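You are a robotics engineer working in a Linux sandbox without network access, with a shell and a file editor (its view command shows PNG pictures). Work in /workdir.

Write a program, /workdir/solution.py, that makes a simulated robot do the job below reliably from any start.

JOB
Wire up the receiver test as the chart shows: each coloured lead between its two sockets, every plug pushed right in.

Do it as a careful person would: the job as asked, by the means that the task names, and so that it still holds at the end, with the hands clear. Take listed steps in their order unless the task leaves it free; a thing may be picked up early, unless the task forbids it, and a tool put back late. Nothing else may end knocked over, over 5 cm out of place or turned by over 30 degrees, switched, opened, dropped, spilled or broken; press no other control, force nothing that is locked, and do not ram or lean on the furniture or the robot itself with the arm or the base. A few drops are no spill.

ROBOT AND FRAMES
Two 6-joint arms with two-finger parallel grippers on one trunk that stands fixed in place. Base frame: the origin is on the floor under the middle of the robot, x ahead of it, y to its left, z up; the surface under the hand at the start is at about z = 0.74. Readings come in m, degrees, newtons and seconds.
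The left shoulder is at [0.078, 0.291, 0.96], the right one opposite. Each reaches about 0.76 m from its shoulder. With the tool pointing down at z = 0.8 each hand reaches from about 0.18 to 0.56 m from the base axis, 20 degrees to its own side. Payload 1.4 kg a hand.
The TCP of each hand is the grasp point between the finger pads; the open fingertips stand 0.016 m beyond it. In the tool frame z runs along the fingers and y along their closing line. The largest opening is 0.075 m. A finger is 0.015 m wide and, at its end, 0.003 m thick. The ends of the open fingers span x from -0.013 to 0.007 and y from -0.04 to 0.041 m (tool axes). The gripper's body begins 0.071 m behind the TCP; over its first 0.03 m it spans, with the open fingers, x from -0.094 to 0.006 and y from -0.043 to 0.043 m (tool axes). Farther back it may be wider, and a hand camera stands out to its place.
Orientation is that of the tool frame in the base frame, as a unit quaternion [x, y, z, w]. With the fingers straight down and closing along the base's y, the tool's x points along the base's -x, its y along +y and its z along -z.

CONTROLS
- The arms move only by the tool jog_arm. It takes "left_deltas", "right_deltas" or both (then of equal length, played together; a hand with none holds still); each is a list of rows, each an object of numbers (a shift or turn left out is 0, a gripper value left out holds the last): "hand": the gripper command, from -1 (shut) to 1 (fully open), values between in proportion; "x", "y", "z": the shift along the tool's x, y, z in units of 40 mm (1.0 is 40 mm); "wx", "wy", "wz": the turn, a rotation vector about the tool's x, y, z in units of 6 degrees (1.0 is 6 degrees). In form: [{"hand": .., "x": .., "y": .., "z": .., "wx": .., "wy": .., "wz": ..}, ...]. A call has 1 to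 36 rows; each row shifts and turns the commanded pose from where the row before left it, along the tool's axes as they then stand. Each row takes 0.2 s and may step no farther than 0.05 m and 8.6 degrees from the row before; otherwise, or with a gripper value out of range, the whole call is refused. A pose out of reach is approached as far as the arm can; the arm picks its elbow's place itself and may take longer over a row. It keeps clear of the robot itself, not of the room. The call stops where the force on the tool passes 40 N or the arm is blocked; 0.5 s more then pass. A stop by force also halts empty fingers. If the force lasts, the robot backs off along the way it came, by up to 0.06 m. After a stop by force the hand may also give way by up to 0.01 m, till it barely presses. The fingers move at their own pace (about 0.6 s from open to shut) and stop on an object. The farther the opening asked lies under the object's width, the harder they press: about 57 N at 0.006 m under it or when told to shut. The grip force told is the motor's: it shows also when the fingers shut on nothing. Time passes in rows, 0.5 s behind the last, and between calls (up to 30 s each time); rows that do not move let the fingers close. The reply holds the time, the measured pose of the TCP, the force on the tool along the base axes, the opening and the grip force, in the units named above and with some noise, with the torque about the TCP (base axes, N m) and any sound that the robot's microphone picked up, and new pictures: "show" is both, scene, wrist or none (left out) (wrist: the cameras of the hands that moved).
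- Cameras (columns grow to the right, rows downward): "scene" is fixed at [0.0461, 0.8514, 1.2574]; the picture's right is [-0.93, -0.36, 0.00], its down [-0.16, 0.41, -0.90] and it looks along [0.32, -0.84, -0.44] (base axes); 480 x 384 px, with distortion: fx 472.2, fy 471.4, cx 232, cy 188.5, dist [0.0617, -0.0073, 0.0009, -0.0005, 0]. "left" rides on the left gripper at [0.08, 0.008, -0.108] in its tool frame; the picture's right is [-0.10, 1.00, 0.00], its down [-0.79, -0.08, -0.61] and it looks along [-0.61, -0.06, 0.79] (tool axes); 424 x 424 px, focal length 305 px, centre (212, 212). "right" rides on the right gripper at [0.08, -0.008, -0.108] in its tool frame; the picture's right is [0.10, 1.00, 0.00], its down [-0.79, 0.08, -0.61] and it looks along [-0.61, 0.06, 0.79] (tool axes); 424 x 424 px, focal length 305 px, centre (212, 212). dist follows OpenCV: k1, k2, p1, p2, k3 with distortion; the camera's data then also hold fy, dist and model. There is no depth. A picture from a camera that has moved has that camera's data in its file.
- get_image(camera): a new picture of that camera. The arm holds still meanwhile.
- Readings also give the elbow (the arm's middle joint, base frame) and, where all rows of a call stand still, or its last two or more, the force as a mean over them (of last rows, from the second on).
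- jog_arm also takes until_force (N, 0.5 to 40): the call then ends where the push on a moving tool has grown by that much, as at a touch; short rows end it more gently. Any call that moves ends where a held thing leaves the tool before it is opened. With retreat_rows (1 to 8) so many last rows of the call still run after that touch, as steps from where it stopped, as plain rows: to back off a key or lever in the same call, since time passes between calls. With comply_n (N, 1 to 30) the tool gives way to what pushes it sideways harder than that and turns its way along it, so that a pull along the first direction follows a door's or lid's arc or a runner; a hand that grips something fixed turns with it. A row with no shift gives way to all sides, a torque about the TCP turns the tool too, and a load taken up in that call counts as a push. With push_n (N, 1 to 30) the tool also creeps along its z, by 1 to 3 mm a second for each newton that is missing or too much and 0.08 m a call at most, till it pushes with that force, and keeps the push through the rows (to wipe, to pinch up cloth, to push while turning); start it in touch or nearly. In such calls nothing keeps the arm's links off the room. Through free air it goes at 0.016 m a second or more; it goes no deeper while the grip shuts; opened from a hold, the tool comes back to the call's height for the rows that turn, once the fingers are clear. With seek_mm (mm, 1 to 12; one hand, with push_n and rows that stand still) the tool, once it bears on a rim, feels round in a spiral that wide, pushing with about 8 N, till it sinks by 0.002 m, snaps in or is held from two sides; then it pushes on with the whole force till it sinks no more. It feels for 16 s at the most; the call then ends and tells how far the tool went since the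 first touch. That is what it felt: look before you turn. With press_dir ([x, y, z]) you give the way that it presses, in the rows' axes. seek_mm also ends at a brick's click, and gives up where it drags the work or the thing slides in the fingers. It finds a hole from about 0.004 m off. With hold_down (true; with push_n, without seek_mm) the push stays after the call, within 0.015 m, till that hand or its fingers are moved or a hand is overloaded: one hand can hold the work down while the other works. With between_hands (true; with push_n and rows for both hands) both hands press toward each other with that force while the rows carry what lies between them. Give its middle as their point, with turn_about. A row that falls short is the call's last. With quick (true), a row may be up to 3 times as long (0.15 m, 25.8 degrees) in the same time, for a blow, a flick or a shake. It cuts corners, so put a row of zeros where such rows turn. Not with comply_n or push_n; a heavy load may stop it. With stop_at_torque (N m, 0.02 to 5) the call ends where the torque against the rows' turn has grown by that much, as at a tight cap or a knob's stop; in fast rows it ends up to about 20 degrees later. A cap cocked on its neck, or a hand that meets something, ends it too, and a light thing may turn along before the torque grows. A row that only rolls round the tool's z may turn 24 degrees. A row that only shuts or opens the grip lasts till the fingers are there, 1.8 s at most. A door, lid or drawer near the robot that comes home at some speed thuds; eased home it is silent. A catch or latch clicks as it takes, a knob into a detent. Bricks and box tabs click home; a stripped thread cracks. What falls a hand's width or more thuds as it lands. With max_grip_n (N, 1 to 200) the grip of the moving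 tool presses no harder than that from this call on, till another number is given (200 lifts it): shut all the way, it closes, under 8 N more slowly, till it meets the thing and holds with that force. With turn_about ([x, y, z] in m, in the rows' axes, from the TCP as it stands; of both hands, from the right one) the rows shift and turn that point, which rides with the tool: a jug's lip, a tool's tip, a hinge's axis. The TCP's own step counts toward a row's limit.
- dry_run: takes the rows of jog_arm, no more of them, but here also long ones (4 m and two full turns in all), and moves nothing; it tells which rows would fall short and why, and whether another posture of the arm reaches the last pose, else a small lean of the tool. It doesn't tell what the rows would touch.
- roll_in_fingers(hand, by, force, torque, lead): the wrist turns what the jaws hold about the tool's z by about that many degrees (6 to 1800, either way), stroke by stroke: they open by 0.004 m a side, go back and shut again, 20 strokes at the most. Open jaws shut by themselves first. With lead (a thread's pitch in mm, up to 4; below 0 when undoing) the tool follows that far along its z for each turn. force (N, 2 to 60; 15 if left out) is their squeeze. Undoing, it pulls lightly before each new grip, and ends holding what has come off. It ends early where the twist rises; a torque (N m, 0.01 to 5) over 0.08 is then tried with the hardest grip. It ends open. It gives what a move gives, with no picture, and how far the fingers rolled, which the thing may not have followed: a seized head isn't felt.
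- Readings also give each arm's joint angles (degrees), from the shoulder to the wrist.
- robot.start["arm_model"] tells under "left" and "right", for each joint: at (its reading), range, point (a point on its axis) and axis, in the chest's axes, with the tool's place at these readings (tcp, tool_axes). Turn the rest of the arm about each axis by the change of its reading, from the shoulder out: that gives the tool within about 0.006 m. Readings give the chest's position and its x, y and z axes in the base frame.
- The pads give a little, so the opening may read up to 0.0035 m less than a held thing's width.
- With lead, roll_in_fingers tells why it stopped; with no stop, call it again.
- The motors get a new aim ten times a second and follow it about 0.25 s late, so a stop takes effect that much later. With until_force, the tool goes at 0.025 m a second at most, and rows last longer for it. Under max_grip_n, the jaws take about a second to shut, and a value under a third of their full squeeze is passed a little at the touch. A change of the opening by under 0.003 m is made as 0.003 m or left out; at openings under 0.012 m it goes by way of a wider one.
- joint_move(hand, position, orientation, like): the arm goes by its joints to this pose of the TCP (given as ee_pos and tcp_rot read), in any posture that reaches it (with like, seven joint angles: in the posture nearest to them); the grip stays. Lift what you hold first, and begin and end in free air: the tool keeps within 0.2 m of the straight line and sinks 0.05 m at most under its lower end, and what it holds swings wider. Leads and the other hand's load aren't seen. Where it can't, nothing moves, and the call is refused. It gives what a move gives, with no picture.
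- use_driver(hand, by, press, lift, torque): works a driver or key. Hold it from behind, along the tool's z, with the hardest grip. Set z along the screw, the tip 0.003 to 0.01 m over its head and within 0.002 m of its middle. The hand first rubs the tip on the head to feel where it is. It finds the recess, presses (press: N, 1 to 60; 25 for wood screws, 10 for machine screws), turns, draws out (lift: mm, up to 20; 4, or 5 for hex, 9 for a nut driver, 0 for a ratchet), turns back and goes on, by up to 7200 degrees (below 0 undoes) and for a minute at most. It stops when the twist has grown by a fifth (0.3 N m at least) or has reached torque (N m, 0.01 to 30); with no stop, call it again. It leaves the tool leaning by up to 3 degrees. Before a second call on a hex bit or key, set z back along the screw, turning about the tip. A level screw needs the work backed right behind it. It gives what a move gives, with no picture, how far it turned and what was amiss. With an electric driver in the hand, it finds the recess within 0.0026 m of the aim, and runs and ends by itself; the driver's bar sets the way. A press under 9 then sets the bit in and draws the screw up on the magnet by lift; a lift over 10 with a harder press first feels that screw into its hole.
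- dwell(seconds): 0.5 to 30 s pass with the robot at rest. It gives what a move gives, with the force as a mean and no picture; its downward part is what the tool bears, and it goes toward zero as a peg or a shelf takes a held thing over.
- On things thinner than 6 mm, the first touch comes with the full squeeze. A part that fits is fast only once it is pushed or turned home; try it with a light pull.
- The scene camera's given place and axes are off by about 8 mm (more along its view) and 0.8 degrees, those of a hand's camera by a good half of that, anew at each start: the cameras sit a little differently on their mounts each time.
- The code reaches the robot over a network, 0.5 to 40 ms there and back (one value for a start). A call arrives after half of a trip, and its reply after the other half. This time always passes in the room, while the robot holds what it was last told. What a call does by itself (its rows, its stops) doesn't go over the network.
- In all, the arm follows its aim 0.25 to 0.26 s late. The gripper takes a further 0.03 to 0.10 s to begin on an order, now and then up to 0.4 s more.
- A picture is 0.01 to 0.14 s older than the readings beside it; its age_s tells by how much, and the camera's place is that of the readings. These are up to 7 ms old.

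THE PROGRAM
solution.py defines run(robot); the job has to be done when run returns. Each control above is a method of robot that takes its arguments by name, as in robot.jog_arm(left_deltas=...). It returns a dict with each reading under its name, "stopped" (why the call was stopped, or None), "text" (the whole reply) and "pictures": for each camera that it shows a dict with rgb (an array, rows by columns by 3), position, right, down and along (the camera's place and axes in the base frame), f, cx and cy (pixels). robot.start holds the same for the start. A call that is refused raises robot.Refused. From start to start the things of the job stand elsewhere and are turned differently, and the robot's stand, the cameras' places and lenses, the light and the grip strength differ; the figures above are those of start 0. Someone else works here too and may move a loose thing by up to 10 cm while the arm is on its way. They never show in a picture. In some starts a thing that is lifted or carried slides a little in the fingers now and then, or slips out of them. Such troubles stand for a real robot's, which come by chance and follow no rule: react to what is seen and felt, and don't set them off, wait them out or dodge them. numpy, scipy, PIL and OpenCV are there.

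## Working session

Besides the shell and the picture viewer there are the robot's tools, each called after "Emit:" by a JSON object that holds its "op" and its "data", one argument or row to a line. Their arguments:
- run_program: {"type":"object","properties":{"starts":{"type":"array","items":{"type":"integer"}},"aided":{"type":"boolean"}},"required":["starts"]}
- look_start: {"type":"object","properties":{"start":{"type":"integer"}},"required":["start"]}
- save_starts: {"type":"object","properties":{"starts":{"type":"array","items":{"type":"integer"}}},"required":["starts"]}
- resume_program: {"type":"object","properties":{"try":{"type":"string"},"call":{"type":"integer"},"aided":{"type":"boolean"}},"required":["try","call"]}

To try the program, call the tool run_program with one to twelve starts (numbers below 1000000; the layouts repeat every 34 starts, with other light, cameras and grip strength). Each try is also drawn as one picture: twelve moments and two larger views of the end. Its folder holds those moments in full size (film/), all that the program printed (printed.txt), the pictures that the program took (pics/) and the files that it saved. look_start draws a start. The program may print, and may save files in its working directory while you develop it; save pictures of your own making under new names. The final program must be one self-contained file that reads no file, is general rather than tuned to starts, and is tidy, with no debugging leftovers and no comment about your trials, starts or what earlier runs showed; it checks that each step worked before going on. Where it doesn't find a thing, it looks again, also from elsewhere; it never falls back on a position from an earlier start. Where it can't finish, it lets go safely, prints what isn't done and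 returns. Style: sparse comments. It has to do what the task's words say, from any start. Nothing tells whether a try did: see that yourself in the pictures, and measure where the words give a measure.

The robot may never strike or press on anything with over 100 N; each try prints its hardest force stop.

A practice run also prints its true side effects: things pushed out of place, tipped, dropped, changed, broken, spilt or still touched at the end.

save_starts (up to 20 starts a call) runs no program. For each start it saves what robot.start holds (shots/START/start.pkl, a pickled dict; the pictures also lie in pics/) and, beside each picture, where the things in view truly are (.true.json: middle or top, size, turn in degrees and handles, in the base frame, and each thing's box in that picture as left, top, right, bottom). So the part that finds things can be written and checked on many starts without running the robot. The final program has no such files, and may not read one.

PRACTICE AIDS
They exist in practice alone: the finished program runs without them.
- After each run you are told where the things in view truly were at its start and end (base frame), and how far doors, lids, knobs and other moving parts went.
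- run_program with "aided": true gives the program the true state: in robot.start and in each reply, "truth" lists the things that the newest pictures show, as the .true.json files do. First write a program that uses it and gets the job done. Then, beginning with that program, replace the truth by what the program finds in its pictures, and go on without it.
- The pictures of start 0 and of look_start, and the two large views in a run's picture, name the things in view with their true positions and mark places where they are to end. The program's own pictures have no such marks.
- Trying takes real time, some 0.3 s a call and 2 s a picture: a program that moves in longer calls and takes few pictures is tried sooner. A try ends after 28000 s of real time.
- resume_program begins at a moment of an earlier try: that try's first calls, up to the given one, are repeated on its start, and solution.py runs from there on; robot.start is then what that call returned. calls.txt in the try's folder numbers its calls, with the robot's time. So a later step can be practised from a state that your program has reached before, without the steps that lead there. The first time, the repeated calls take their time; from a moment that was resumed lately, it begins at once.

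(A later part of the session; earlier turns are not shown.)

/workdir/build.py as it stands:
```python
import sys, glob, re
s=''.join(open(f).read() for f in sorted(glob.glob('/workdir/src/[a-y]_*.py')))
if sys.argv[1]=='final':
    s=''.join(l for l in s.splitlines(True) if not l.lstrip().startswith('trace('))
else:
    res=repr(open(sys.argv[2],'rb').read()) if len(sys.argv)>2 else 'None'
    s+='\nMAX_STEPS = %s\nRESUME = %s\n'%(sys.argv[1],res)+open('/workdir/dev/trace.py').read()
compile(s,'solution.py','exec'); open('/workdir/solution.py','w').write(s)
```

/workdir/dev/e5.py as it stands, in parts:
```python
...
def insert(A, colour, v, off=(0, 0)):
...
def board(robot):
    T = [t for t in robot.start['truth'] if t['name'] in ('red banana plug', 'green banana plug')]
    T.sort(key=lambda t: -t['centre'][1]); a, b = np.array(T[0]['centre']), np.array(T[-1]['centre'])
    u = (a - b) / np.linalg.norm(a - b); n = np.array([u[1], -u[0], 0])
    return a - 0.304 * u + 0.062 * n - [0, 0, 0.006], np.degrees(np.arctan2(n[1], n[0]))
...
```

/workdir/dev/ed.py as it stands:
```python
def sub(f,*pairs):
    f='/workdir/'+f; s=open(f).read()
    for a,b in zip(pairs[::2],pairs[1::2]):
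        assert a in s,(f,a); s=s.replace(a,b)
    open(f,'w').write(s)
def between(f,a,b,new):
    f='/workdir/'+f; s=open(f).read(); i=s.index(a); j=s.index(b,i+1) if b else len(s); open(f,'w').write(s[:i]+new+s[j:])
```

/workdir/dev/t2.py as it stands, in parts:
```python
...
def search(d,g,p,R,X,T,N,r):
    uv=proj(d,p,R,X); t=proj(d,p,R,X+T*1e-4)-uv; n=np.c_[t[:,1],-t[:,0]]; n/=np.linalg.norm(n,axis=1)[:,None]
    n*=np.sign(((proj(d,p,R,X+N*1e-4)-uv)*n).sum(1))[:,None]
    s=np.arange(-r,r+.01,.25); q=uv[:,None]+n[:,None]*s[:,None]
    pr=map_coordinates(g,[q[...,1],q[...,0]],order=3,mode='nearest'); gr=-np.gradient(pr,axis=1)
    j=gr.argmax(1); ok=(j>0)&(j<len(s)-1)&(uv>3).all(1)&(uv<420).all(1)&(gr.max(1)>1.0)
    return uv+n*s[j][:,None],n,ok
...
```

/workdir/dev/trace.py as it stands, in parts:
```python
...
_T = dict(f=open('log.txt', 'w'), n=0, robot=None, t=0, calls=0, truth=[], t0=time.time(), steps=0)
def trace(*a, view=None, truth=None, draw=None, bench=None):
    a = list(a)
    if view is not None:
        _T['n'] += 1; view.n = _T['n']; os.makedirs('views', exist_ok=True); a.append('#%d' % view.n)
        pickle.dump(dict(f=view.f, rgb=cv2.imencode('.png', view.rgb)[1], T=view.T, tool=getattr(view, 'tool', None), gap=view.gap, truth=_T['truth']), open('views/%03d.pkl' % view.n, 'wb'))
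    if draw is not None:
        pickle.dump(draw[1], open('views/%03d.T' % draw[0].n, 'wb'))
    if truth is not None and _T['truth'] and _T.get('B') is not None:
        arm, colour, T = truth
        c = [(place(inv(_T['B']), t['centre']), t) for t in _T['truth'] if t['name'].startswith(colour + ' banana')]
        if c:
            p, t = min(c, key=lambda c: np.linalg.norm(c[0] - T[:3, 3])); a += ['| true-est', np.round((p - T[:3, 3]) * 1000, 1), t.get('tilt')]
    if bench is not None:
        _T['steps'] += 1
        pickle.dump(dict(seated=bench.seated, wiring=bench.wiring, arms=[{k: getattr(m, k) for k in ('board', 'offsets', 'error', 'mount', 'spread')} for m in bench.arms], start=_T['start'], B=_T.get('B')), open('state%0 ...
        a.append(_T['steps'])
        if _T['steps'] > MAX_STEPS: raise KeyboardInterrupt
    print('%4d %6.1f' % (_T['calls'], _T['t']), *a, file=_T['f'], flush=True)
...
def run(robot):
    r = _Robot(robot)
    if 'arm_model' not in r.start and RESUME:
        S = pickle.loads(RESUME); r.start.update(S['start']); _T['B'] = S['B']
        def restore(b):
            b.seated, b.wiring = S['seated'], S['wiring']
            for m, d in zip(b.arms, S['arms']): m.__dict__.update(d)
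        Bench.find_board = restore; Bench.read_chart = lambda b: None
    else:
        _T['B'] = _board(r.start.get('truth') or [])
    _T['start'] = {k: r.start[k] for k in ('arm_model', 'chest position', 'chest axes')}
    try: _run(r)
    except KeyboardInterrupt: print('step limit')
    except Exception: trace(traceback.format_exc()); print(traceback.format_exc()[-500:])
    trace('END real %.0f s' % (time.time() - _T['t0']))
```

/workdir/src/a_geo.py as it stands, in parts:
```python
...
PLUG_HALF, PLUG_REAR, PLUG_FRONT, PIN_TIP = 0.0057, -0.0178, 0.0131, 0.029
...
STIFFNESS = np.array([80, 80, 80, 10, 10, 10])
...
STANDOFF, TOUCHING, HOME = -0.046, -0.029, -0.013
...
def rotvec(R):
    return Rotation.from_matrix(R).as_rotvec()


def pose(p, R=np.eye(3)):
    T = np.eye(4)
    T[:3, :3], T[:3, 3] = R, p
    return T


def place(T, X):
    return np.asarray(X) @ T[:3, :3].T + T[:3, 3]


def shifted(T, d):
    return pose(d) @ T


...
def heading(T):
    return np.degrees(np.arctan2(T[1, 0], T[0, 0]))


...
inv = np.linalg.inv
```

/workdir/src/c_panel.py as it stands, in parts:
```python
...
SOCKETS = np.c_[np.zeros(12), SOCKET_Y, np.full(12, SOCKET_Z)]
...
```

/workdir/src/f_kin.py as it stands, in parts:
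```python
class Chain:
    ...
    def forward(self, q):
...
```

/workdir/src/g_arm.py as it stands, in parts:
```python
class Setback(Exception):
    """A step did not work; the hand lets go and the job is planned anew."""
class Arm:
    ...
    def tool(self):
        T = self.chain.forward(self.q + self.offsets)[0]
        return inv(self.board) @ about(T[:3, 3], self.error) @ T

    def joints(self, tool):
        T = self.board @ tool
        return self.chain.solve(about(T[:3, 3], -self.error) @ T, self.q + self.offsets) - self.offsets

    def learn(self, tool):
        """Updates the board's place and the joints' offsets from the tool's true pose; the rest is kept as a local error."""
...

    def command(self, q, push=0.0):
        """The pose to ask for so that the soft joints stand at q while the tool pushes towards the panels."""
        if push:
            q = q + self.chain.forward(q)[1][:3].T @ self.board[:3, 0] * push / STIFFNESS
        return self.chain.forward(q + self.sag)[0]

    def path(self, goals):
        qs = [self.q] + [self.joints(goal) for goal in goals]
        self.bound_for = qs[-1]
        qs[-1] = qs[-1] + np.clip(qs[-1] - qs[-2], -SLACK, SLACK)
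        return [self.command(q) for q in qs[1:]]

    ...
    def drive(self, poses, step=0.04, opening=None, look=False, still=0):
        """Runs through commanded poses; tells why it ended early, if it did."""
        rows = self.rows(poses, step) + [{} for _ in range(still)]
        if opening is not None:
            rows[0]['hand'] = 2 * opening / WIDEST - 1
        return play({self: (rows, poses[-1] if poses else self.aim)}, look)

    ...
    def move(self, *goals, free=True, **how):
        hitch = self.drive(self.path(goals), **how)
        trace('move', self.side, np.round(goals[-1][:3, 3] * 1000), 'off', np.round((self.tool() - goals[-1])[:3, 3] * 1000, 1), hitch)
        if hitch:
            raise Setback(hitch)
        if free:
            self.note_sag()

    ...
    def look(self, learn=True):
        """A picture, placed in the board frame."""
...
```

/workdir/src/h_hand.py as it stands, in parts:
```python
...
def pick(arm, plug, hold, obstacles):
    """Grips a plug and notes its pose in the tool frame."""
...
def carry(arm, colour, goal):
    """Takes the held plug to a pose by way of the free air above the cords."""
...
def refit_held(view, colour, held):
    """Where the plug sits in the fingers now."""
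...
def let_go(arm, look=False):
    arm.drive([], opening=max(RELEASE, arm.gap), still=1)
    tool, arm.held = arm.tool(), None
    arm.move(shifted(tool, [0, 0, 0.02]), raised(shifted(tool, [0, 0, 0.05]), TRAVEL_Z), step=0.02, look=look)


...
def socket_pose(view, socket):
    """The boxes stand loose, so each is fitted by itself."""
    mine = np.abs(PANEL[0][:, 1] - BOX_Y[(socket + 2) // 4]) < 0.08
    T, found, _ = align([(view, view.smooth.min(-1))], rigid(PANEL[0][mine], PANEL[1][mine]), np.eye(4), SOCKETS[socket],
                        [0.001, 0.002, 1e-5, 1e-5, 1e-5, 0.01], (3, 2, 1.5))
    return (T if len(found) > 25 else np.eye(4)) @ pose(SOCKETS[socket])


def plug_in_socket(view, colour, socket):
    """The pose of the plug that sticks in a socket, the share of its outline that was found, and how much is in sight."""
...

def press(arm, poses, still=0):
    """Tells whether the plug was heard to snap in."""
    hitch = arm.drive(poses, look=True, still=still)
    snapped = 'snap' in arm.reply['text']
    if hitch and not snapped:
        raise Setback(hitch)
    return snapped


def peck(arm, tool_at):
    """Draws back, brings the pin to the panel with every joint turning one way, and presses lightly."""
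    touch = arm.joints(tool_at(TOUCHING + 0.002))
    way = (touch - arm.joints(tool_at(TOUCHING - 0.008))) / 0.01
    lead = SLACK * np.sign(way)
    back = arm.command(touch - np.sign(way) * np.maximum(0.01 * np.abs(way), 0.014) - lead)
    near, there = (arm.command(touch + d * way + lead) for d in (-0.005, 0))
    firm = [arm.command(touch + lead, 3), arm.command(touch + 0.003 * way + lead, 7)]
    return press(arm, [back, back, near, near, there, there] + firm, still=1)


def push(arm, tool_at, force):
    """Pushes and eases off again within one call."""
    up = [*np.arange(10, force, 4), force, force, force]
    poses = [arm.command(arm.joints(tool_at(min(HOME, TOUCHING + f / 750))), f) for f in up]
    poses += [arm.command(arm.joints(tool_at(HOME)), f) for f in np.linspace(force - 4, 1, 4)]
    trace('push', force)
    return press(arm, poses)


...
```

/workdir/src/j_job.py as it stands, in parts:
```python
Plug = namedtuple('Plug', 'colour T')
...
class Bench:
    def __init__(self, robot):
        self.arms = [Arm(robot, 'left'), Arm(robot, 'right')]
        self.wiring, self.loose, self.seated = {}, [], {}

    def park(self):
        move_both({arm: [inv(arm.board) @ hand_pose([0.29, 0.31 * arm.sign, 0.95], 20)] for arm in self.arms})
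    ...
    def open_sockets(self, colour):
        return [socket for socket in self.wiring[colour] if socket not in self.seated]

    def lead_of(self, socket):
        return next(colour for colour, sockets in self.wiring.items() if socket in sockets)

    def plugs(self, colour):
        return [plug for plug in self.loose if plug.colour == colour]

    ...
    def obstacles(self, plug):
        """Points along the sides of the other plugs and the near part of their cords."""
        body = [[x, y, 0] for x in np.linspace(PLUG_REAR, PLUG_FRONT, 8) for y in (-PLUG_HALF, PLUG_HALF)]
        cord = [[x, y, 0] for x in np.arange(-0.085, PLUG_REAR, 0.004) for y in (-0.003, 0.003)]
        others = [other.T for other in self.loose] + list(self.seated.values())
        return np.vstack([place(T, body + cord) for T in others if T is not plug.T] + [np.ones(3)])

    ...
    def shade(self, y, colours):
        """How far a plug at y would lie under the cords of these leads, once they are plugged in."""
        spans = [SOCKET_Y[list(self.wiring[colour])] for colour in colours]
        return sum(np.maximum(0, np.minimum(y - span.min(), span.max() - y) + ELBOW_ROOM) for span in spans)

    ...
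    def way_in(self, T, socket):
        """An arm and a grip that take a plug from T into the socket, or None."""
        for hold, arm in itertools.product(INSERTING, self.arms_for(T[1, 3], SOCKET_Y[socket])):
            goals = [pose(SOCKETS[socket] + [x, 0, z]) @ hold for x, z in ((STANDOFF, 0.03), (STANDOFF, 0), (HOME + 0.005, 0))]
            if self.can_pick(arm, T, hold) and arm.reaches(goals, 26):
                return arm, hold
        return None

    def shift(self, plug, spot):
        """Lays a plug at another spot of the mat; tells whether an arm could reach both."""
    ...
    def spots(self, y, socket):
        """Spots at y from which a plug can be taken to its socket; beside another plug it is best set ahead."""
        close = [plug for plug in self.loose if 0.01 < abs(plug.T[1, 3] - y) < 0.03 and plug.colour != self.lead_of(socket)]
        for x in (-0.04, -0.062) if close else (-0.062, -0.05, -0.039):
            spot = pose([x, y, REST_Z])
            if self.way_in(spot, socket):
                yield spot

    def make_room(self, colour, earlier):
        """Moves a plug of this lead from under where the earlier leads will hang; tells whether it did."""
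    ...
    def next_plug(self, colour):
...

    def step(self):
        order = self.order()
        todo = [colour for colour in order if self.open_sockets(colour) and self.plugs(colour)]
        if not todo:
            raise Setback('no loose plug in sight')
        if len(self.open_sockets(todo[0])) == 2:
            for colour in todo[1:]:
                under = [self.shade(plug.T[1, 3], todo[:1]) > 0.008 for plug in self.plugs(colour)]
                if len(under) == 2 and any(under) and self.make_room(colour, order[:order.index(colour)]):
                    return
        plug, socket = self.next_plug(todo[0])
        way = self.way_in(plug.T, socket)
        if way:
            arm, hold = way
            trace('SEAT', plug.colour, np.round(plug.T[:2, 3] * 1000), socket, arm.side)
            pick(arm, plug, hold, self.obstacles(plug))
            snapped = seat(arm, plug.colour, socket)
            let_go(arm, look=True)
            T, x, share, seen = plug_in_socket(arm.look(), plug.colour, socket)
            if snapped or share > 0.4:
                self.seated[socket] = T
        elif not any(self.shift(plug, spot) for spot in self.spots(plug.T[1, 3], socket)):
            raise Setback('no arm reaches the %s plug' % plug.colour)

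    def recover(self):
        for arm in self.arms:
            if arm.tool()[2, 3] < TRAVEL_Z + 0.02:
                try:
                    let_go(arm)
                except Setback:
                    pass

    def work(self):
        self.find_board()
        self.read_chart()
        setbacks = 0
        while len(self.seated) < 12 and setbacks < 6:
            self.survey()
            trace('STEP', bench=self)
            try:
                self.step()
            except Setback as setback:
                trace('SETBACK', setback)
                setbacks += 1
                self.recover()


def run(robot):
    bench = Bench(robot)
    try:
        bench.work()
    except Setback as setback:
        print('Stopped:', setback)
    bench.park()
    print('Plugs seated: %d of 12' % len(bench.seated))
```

View /workdir/v/a.png

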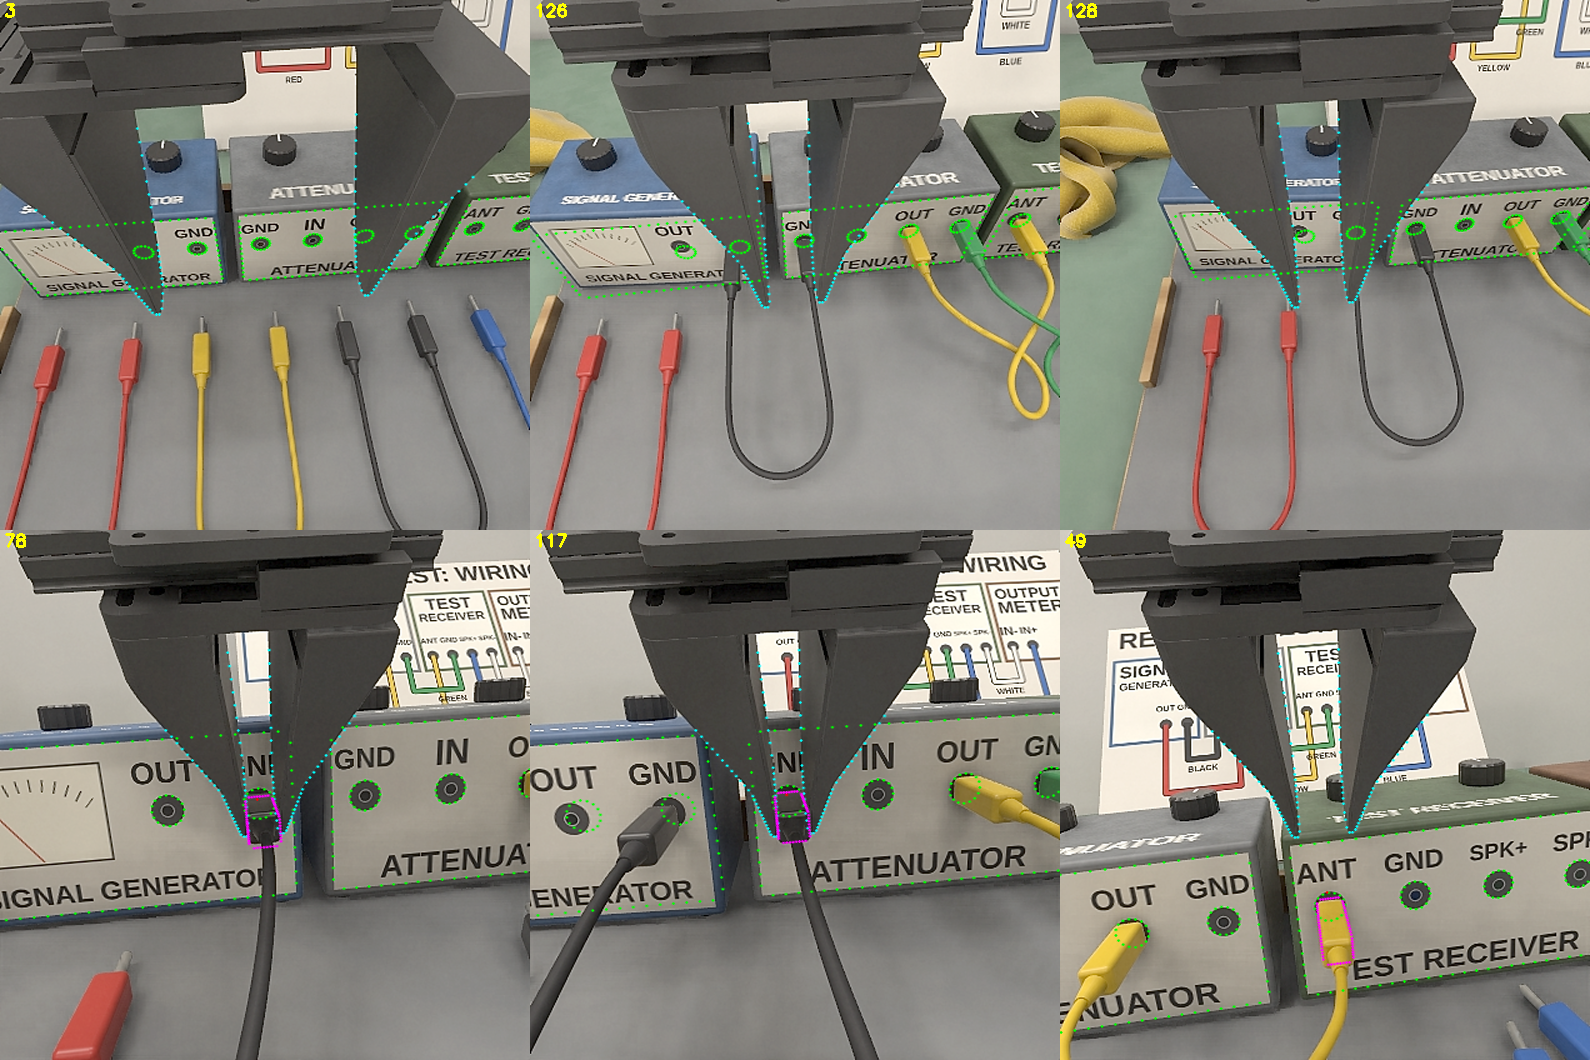

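```bash
cd /workdir
python3 - <<'E'
import sys; sys.path.insert(0,'dev')
from ed import *
between('src/g_arm.py','    def command(','    def path(','''    def command(self, q, push=0.0, twist=(0, 0, 0)):
        """The pose to ask for so that the soft joints stand at q while the held plug is pushed towards the panels."""
        if push:
            T, J = self.chain.forward(q + self.offsets)
            force = self.board[:3, 0] * push
            lever = np.zeros(3) if self.held is None else T[:3, :3] @ place(self.held, [PIN_TIP, 0, 0])
            q = q + J.T @ np.r_[force, np.cross(lever, force) + twist] / STIFFNESS
        return self.chain.forward(q + self.sag)[0]

''')
between('src/h_hand.py','def press(','def peck(','''def press(arm, poses, still=0):
    """Tells whether the plug was heard to snap in."""
    arm.drive(poses, look=True, still=still)
    return 'snap' in arm.reply['text']


''')
between('src/h_hand.py','def push(',None,'''def push(arm, tool_at, force, wiggle):
    """Pushes, rocks the plug a little so that it cannot bind, and eases off again within one call."""
    home = arm.joints(tool_at(HOME))
    poses = [arm.command(arm.joints(tool_at(min(HOME, TOUCHING + f / 750))), f) for f in np.arange(10, force, 4)]
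    poses += [arm.command(home, force, wiggle * np.array([0, pitch, yaw]))
              for pitch, yaw in ((0, 0), (0, 0), (1, 0), (0, 0.7), (-1, 0), (0, -0.7), (0, 0))]
    poses += [arm.command(home, f) for f in np.linspace(force - 4, 2, 4)]
    trace('push', force, wiggle)
    return press(arm, poses)


def pin_tip(arm, colour, socket):
    """A picture, the socket's pose in it, and where the held plug's pin ends from the socket's mouth."""
    if not arm.holding:
        raise Setback('the %s plug slipped out' % colour)
    view = arm.look(learn=False)
    trace('  refit would', np.round((inv(arm.held) @ refit_held(view, colour, arm.held))[:3, 3] * 1000, 1))
    hole = socket_pose(view, socket)
    tip = place(inv(hole) @ view.tool @ arm.held, [PIN_TIP, 0, 0])
    trace('tip', np.round(tip * 1000, 1), 'drift', np.round(arm.drift * 1000, 1), np.round(np.degrees(rotvec((inv(hole) @ view.tool @ arm.held)[:3, :3])), 1), truth=(arm, colour, view.tool @ arm.held), draw=(view, view.tool @ arm.held))
    return view, hole, tip


def push_home(arm, colour, socket, view, hole, tip):
    """Pushes while the pin goes on in; tells whether it snapped, and how deep it is."""
    first = tip[0]
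    for force, wiggle in ((22, 0.1), (24, 0.25), (25, 0.4)):
        arm.learn(view.tool)
        if push(arm, lambda x: hole @ pose([x, *tip[1:]]) @ inv(arm.held), force, wiggle):
            return True, HOME - TOUCHING
        view, hole, tip = pin_tip(arm, colour, socket)
        if arm.reply['stopped'] or tip[0] < min(first + 0.002, 0.006):
            break
    return False, tip[0]


def seat(arm, colour, socket):
    """Pecks until the pin is in, then pushes; after each miss the picture and the places tried guide the next peck."""
    hole = socket_pose(carry(arm, colour, pose(SOCKETS[socket] + [STANDOFF, 0, 0])), socket)
    steps = np.arange(-24, 25) * 0.00025
    grid = np.stack(np.meshgrid(steps, steps), -1)
    belief, target = (1 + ((grid / [0.001, 0.0016]) ** 2).sum(-1)) ** -2.5, np.zeros(2)

    def tool_at(x):
        return hole @ pose([x, *(target - arm.drift)]) @ inv(arm.held)

    for attempt in range(14):
        if peck(arm, tool_at):
            return True
        if arm.reply['stopped']:
            break
        view, hole, tip = pin_tip(arm, colour, socket)
        if tip[0] > 0.002 and np.linalg.norm(tip[1:]) < 0.006:
            error = arm.board, arm.offsets, arm.error
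            snapped, depth = push_home(arm, colour, socket, view, hole, tip)
            if depth > 0.006:
                return snapped
            arm.board, arm.offsets, arm.error = error
        sight = place(hole, tip) - view.T[:3, 3]
        slide = -0.7 * np.clip(tip[0], -0.002, 0.004) * sight / sight[0]
        arm.held = shifted(arm.held, slide @ view.tool[:3, :3] * [1, 0, 1])
        tip = tip + slide
        arm.drift = arm.drift + max(1 / (attempt + 1.2), 0.5) * (tip[1:] - target)
        if np.linalg.norm(arm.drift) > 0.014:
            break
        belief = belief * (1 - 0.9 * np.exp(-(np.linalg.norm(grid - tip[1:], axis=-1) / 0.0013) ** 4))
        target = grid.reshape(-1, 2)[cv2.GaussianBlur(belief, (0, 0), 3).argmax()]
    arm.drift = np.zeros(2)
    arm.move(shifted(arm.tool(), [-0.02, 0, 0]), step=0.01)
    raise Setback('the %s plug found no hole' % colour)
''')
between('src/j_job.py','    def step(','    def recover(','''    def leave_in(self, arm, socket, snapped):
        let_go(arm, look=True)
        T, x, share, seen = plug_in_socket(arm.look(), self.lead_of(socket), socket)
        self.seated.pop(socket, None)
        if snapped or share > 0.4:
            self.seated[socket] = T
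        if snapped:
            self.home.add(socket)

    def push_again(self, socket):
        plug = Plug(self.lead_of(socket), self.seated[socket])
        self.pushes[socket] += 1
        arm, hold = self.way_in(plug.T, socket)
        trace('AGAIN', socket, arm.side)
        pick(arm, plug, hold, self.obstacles(plug))
        self.leave_in(arm, socket, push_home(arm, plug.colour, socket, *pin_tip(arm, plug.colour, socket))[0])

    def step(self):
        for socket in self.seated:
            if socket not in self.home and self.pushes[socket] < 2:
                return self.push_again(socket)
        order = self.order()
        todo = [colour for colour in order if self.open_sockets(colour) and self.plugs(colour)]
        if not todo:
            raise Setback('no loose plug in sight')
        if len(self.open_sockets(todo[0])) == 2:
            for colour in todo[1:]:
                under = [self.shade(plug.T[1, 3], todo[:1]) > 0.008 for plug in self.plugs(colour)]
                if len(under) == 2 and any(under) and self.make_room(colour, order[:order.index(colour)]):
                    return
        plug, socket = self.next_plug(todo[0])
        way = self.way_in(plug.T, socket)
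        if way:
            arm, hold = way
            trace('SEAT', plug.colour, np.round(plug.T[:2, 3] * 1000), round(heading(plug.T)), socket, arm.side)
            pick(arm, plug, hold, self.obstacles(plug))
            self.leave_in(arm, socket, seat(arm, plug.colour, socket))
        elif not any(self.shift(plug, spot) for spot in self.spots(plug.T[1, 3], socket)):
            raise Setback('no arm reaches the %s plug' % plug.colour)

''')
sub('src/j_job.py',"= {}, [], {}\n","= {}, [], {}\n        self.home, self.pushes = set(), np.zeros(12)\n","while len(self.seated) < 12 and","while len(self.home) < 12 and","% len(bench.seated))","% len(bench.home))")
sub('dev/trace.py',"seated=bench.seated, ","seated=bench.seated, home=bench.home, ","b.seated, b.wiring = S['seated'], S['wiring']","b.seated, b.wiring, b.home = S['seated'], S['wiring'], S['home']","'mount', 'spread')","'mount', 'spread', 'sag', 'drift', 'aim')",
"""    trace('END real""","""    if _T['truth'] and _T.get('B') is not None: trace('FINAL', *['%s%s' % (t['name'][:3], np.round(place(inv(_T['B']), t['centre']) * 1000).astype(int).tolist()) for t in _T['truth'] if 'banana' in t['name']])
    trace('END real""")
E
cat > dev/sm.sh <<'E'
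#!/bin/bash
# one line per step: dev/sm.sh '021_*'
for d in /workdir/runs/$1; do echo "== $(basename $d)"; python3 - $d/log.txt "${2:-0}" <<'P'
import sys,re
out=[]; cur=''; n=0
for l in open(sys.argv[1]):
    w=l.split()
    if len(w)<3: continue
    k=w[2]; r=' '.join(w[3:])
    if k=='STEP': out.append(cur); cur='%s@%s'%(w[3],w[0])
    elif k in('SHIFT','SEAT','AGAIN'): cur+=' '+k+' '+re.sub(r'[\[\].]','',r).replace('left','L').replace('right','R').replace('  ',' ')
    elif k=='gripped': cur+=' g(%s)'%','.join(str(round(float(x))) for x in re.search(r'\[(.*?)\]',r)[1].split()[::2])
    elif k=='held':
        m=[float(x) for x in re.search(r'\[(.*?)\]',r)[1].split()]; t=re.search(r'true-est \[(.*?)\] (\S+)',r)
        if max(map(abs,m))>1 or (t and max(abs(float(x)) for x in t[1].split())>2.5): cur+=' HELD%s%s'%(m[::2],t and t[1]+'/'+t[2])
    elif k=='tip': cur+=' t%d'%round(float(re.search(r'\[(.*?)\]',r)[1].split()[0]))
    elif k=='push': cur+=' P'
    elif k=='inspect': cur+=' i%s'%re.search(r'\[(.*?)\]',r)[1].split()[0]
    elif k=='TEXT': cur+=' snap' if 'snap' in r else ' <'+r[:28]+'>'
    elif k in('SETBACK','STOPPED','BLOCKED'): cur+=' '+k+' '+r[:75]
    elif k=='look' and w[4]=='False': cur+=' nofix'+w[-1]
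    elif k=='survey': cur+=' s'+(str(len(w[4:])//2) if w[3]=='False' else '?')
    elif k=='END' or k=='Traceback': cur+='\n'+' '.join(w)
out.append(cur)
if sys.argv[2]=='1': out=[o for o in out if re.search('SETBACK|STOPPED|BLOCKED|AGAIN|HELD|nofix|<|END|Trace| s\S+ s|(t-?\d+ .*){4}|P.*P',o)]
print('\n'.join(out))
P
done
E
chmod +x dev/sm.sh; python3 build.py 30
```

```text
(no output)
```

Emit:
{"op": "run_program", "data": {
  "starts": [8,1,14,3],
  "aided": true
}}

```text
start 8: the program ran to its end; ended at 385 s after 259 calls; force stops 0; side effects: none; picture: runs/021_start8/film.png
truly, at the start (base frame, m): red test lead middle [0.344, 0.35, 0.753]; red banana plug middle [0.431, 0.381, 0.756], turned -89.0 degrees; red banana plug middle [0.432, 0.323, 0.756], turned -89.0 degrees; black test lead middle [0.348, 0.13, 0.753]; black banana plug middle [0.435, 0.161, 0.756], turned -89.0 degrees; black banana plug middle [0.436, 0.103, 0.756], turned -89.0 degrees; yellow test lead middle [0.346, 0.24, 0.753]; yellow banana plug middle [0.433, 0.271, 0.756], turned -89.0 degrees; yellow banana plug middle [0.434, 0.213, 0.756], turned -89.0 degrees; green test lead middle [0.351, -0.089, 0.753]; green banana plug middle [0.438, -0.059, 0.756], turned -89.0 degrees; green banana plug middle [0.439, -0.117, 0.756], turned -89.0 degrees; blue test lead middle [0.349, 0.02, 0.753]; blue banana plug middle [0.436, 0.051, 0.756], turned -89.0 degrees; blue banana plug middle [0.437, -0.007, 0.756], turned -89.0 degrees; white test lead middle [0.353, -0.199, 0.753]
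truly, at the end (base frame, m): red test lead middle [0.408, 0.249, 0.801]; red banana plug middle [0.486, 0.182, 0.802], turned -90.0 degrees; red banana plug middle [0.481, 0.31, 0.802], turned -89.0 degrees; black test lead middle [0.399, 0.237, 0.787]; black banana plug middle [0.482, 0.27, 0.802], turned -90.0 degrees; black banana plug middle [0.485, 0.222, 0.802], turned -89.0 degrees; yellow test lead middle [0.413, 0.093, 0.789]; yellow banana plug middle [0.488, 0.054, 0.802], turned -90.0 degrees; yellow banana plug middle [0.486, 0.142, 0.802], turned -89.0 degrees; green test lead middle [0.412, 0.059, 0.792]; green banana plug middle [0.487, 0.102, 0.802], turned -89.0 degrees; blue test lead middle [0.409, -0.092, 0.79]; blue banana plug middle [0.489, -0.026, 0.802], turned -89.0 degrees; blue banana plug middle [0.491, -0.154, 0.802], turned -89.0 degrees; white test lead middle [0.404, -0.092, 0.79]; white banana plug middle [0.49, -0.066, 0.802], turned -89.0 degrees
Plugs seated: 12 of 12

start 1: the program ran to its end; ended at 335 s after 230 calls; force stops 0; side effects: none; picture: runs/021_start1/film.png
truly, at the start (base frame, m): red test lead middle [0.292, 0.201, 0.753]; red banana plug middle [0.38, 0.229, 0.756], turned -91.0 degrees; red banana plug middle [0.379, 0.171, 0.756], turned -91.0 degrees; black test lead middle [0.288, -0.019, 0.753]; black banana plug middle [0.376, 0.009, 0.756], turned -91.0 degrees; black banana plug middle [0.375, -0.049, 0.756], turned -91.0 degrees; yellow test lead middle [0.29, 0.091, 0.753]; yellow banana plug middle [0.378, 0.119, 0.756], turned -91.0 degrees; yellow banana plug middle [0.377, 0.061, 0.756], turned -91.0 degrees; green test lead middle [0.284, -0.239, 0.753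]; green banana plug middle [0.372, -0.211, 0.756], turned -91.0 degrees; green banana plug middle [0.371, -0.269, 0.756], turned -91.0 degrees; blue test lead middle [0.286, -0.129, 0.753]; blue banana plug middle [0.374, -0.101, 0.756], turned -91.0 degrees; blue banana plug middle [0.373, -0.159, 0.756], turned -91.0 degrees; white test lead middle [0.282, -0.349, 0.753]
truly, at the end (base frame, m): red test lead middle [0.356, 0.092, 0.799]; red banana plug middle [0.428, 0.028, 0.802], turned -91.0 degrees; red banana plug middle [0.43, 0.156, 0.802], turned -91.0 degrees; black test lead middle [0.344, 0.093, 0.786]; black banana plug middle [0.43, 0.116, 0.802], turned -91.0 degrees; black banana plug middle [0.429, 0.068, 0.802], turned -91.0 degrees; yellow test lead middle [0.352, -0.058, 0.789]; yellow banana plug middle [0.426, -0.1, 0.802], turned -91.0 degrees; yellow banana plug middle [0.427, -0.012, 0.802], turned -91.0 degrees; green test lead middle [0.35, -0.092, 0.792]; green banana plug middle [0.425, -0.14, 0.802], turned -91.0 degrees; green banana plug middle [0.426, -0.052, 0.802], turned -91.0 degrees; blue test lead middle [0.342, -0.243, 0.789]; blue banana plug middle [0.424, -0.18, 0.802], turned -91.0 degrees; blue banana plug middle [0.422, -0.308, 0.802], turned -91.0 degrees; white test lead middle [0.337, -0.243, 0.79]
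Plugs seated: 12 of 12

start 14: the program ran to its end; ended at 362 s after 240 calls; force stops 0; side effects: none; picture: runs/021_start14/film.png
truly, at the start (base frame, m): red test lead middle [0.337, 0.161, 0.753]; red banana plug middle [0.423, 0.193, 0.756], turned -88.0 degrees; red banana plug middle [0.425, 0.135, 0.756], turned -88.0 degrees; black test lead middle [0.344, -0.059, 0.753]; black banana plug middle [0.431, -0.027, 0.756], turned -88.0 degrees; black banana plug middle [0.433, -0.085, 0.756], turned -88.0 degrees; yellow test lead middle [0.341, 0.051, 0.753]; yellow banana plug middle [0.427, 0.083, 0.756], turned -88.0 degrees; yellow banana plug middle [0.429, 0.025, 0.756], turned -88.0 degrees; green test lead middle [0.352, -0.279, 0.753]; green banana plug middle [0.438, -0.247, 0.756], turned -88.0 degrees; green banana plug middle [0.44, -0.305, 0.756], turned -88.0 degrees; blue test lead middle [0.348, -0.169, 0.753]; blue banana plug middle [0.434, -0.137, 0.756], turned -88.0 degrees; blue banana plug middle [0.436, -0.195, 0.756], turned -88.0 degrees; white test lead middle [0.355, -0.389, 0.753]
truly, at the end (base frame, m): red test lead middle [0.406, 0.055, 0.799]; red banana plug middle [0.481, -0.006, 0.802], turned -88.0 degrees; red banana plug middle [0.477, 0.122, 0.802], turned -88.0 degrees; black test lead middle [0.394, 0.055, 0.786]; black banana plug middle [0.478, 0.082, 0.802], turned -88.0 degrees; black banana plug middle [0.48, 0.034, 0.802], turned -88.0 degrees; yellow test lead middle [0.41, -0.096, 0.788]; yellow banana plug middle [0.485, -0.133, 0.802], turned -89.0 degrees; yellow banana plug middle [0.482, -0.046, 0.802], turned -88.0 degrees; green test lead middle [0.41,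 -0.129, 0.792]; green banana plug middle [0.487, -0.173, 0.802], turned -89.0 degrees; green banana plug middle [0.484, -0.086, 0.802], turned -88.0 degrees; blue test lead middle [0.409, -0.28, 0.79]; blue banana plug middle [0.488, -0.214, 0.802], turned -88.0 degrees; blue banana plug middle [0.493, -0.341, 0.802], turned -88.0 degrees; white test lead middle [0.404, -0.281, 0.79]
Plugs seated: 12 of 12

start 3: the program ran to its end; ended at 441 s after 330 calls; force stops 0; side effects: none; picture: runs/021_start3/film.png
truly, at the start (base frame, m): red test lead middle [0.281, 0.297, 0.753]; red banana plug middle [0.37, 0.321, 0.756], turned -93.0 degrees; red banana plug middle [0.366, 0.263, 0.756], turned -93.0 degrees; black test lead middle [0.268, 0.077, 0.753]; black banana plug middle [0.357, 0.101, 0.756], turned -93.0 degrees; black banana plug middle [0.354, 0.043, 0.756], turned -93.0 degrees; yellow test lead middle [0.274, 0.187, 0.753]; yellow banana plug middle [0.363, 0.211, 0.756], turned -93.0 degrees; yellow banana plug middle [0.36, 0.153, 0.756], turned -93.0 degrees; green test lead middle [0.256, -0.142, 0.753]; green banana plug middle [0.345, -0.118, 0.756], turned -93.0 degrees; green banana plug middle [0.342, -0.176, 0.756], turned -93.0 degrees; blue test lead middle [0.262, -0.033, 0.753]; blue banana plug middle [0.351, -0.008, 0.756], turned -93.0 degrees; blue banana plug middle [0.348, -0.066, 0.756], turned -93.0 degrees; white test lead middle [0.25, -0.252, 0.753]
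truly, at the end (base frame, m): red test lead middle [0.342, 0.186, 0.798]; red banana plug middle [0.41, 0.119, 0.802], turned -94.0 degrees; red banana plug middle [0.417, 0.246, 0.802], turned -93.0 degrees; black test lead middle [0.329, 0.186, 0.786]; black banana plug middle [0.415, 0.206, 0.802], turned -93.0 degrees; black banana plug middle [0.413, 0.159, 0.802], turned -93.0 degrees; yellow test lead middle [0.331, 0.035, 0.789]; yellow banana plug middle [0.403, -0.009, 0.802], turned -94.0 degrees; yellow banana plug middle [0.408, 0.079, 0.802], turned -93.0 degrees; green test lead middle [0.328, 0.002, 0.792]; green banana plug middle [0.401, -0.049, 0.802], turned -94.0 degrees; green banana plug middle [0.406, 0.039, 0.802], turned -93.0 degrees; blue test lead middle [0.314, -0.149, 0.788]; blue banana plug middle [0.399, -0.089, 0.802], turned -93.0 degrees; blue banana plug middle [0.392, -0.217, 0.802], turned -93.0 degrees; white test lead middle [0.309, -0.148, 0.789]
Plugs seated: 12 of 12
```

```bash
cd /workdir && ls && wc -l src/*.py && dev/sm.sh '021_*' 1
```

```text
build.py
dev
mont.py
pics
runs
shots
solution.py
src
start0
v
   83 src/a_geo.py
   88 src/b_view.py
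  131 src/c_panel.py
  127 src/d_plug.py
   30 src/f_kin.py
  168 src/g_arm.py
  216 src/h_hand.py
  231 src/j_job.py
 1074 total
== 021_start1
3@32 SHIFT blue -63 -84 -40 -112 R 0 g(-2,-2) s? s12
5@61 SEAT yellow -62 136 3 4 L g(0,0) t5 P t12 P snap i-12.8 s11
12@159 SEAT white -58 -295 -48 10 R nofix#92 g(0,-1) t2 P snap i-13.3 s4
14@186 SEAT red -61 303 21 3 L nofix#109 g(1,-1) t4 P snap i-12.5 s2
16@215 SEAT blue -56 -98 41 8 R g(0,1) t0 t5 P snap i-12.8
230 334.9 END real 639 s
== 021_start14
7@88 SEAT green -63 -137 1 7 R g(2,0) t-2 t5 P snap i-13.4 s? s9
12@161 SEAT white -58 -294 -49 10 R nofix#92 nofix#93 g(0,-2) t-2 t4 P snap i-13.1 s4
16@221 SEAT blue -56 -97 42 8 R g(-4,0) t2 t5 P t15 P STOPPED stopped in row 12 (right hand): the arm was blocked; the commanded pose is  snap i-12.7
240 362.4 END real 690 s
== 021_start3
4@50 SHIFT blue -60 -30 -62 -88 R 0 g(-2,-2) s? s12
12@175 SHIFT white -64 -245 -62 -245 R 0 g(0,-3) HELD[-0.0, -2.4]None s6
14@208 SEAT white -58 -295 -47 10 R nofix#103 g(-1,-1) t7 P snap i-13.5 s? s4
15@224 SEAT red -64 246 0 0 L g(0,0) t-2 t2 t-2 t0 t2 P snap <left hand out of reach, appr> i-12.4 s3
16@241 SEAT red -60 303 22 3 L BLOCKED [ 4.4 -2. 9.7] BLOCKED [ 2.9 -0.3 7.6] nofix#127 g(0,2) t-1 t5 P t9 P STOPPED stopped in row 9 (left hand): the arm was blocked; the commanded pose is no t8 i-15.8 s2
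17@263 AGAIN 3 L BLOCKED [ 6.8 -4.3 4.7] g(0,-2) t13 P t14 P t15 P t16 i-16.4 s2
18@285 AGAIN 3 L g(0,-1) t13 P t14 P snap i-12.7 s2
20@315 SEAT blue -56 -101 40 8 R g(-2,-2) t10 P t12 P snap i-12.3
330 441.2 END real 825 s
== 021_start8
5@68 SEAT yellow -62 137 1 4 L g(1,-1) t4 P t11 P snap i-12.8 s11
12@166 SEAT white -59 -295 -48 10 R nofix#90 nofix#91 g(-1,-2) t4 P snap i-13. s4
13@179 SEAT red -64 246 0 0 L g(0,-1) t-2 t4 P t13 P STOPPED stopped in row 12 (left hand): the arm was blocked; the commanded pose is n snap i-15.1 s3
14@195 SEAT red -59 303 21 3 L nofix#109 g(-2,-1) t-1 t0 t0 t0 t-1 t5 P snap i-15.3 s2
16@232 SEAT blue -55 -96 42 8 R g(-5,3) SETBACK the fingers did not close well on the blue plug s1
17@244 SEAT blue -56 -94 44 8 R g(1,0) t-2 t-1 t6 P snap i-13.
259 385.2 END real 755 s<stdin>:22: SyntaxWarning: invalid escape sequence '\S'
<stdin>:22: SyntaxWarning: invalid escape sequence '\S'
<stdin>:22: SyntaxWarning: invalid escape sequence '\S'
<stdin>:22: SyntaxWarning: invalid escape sequence '\S'
```

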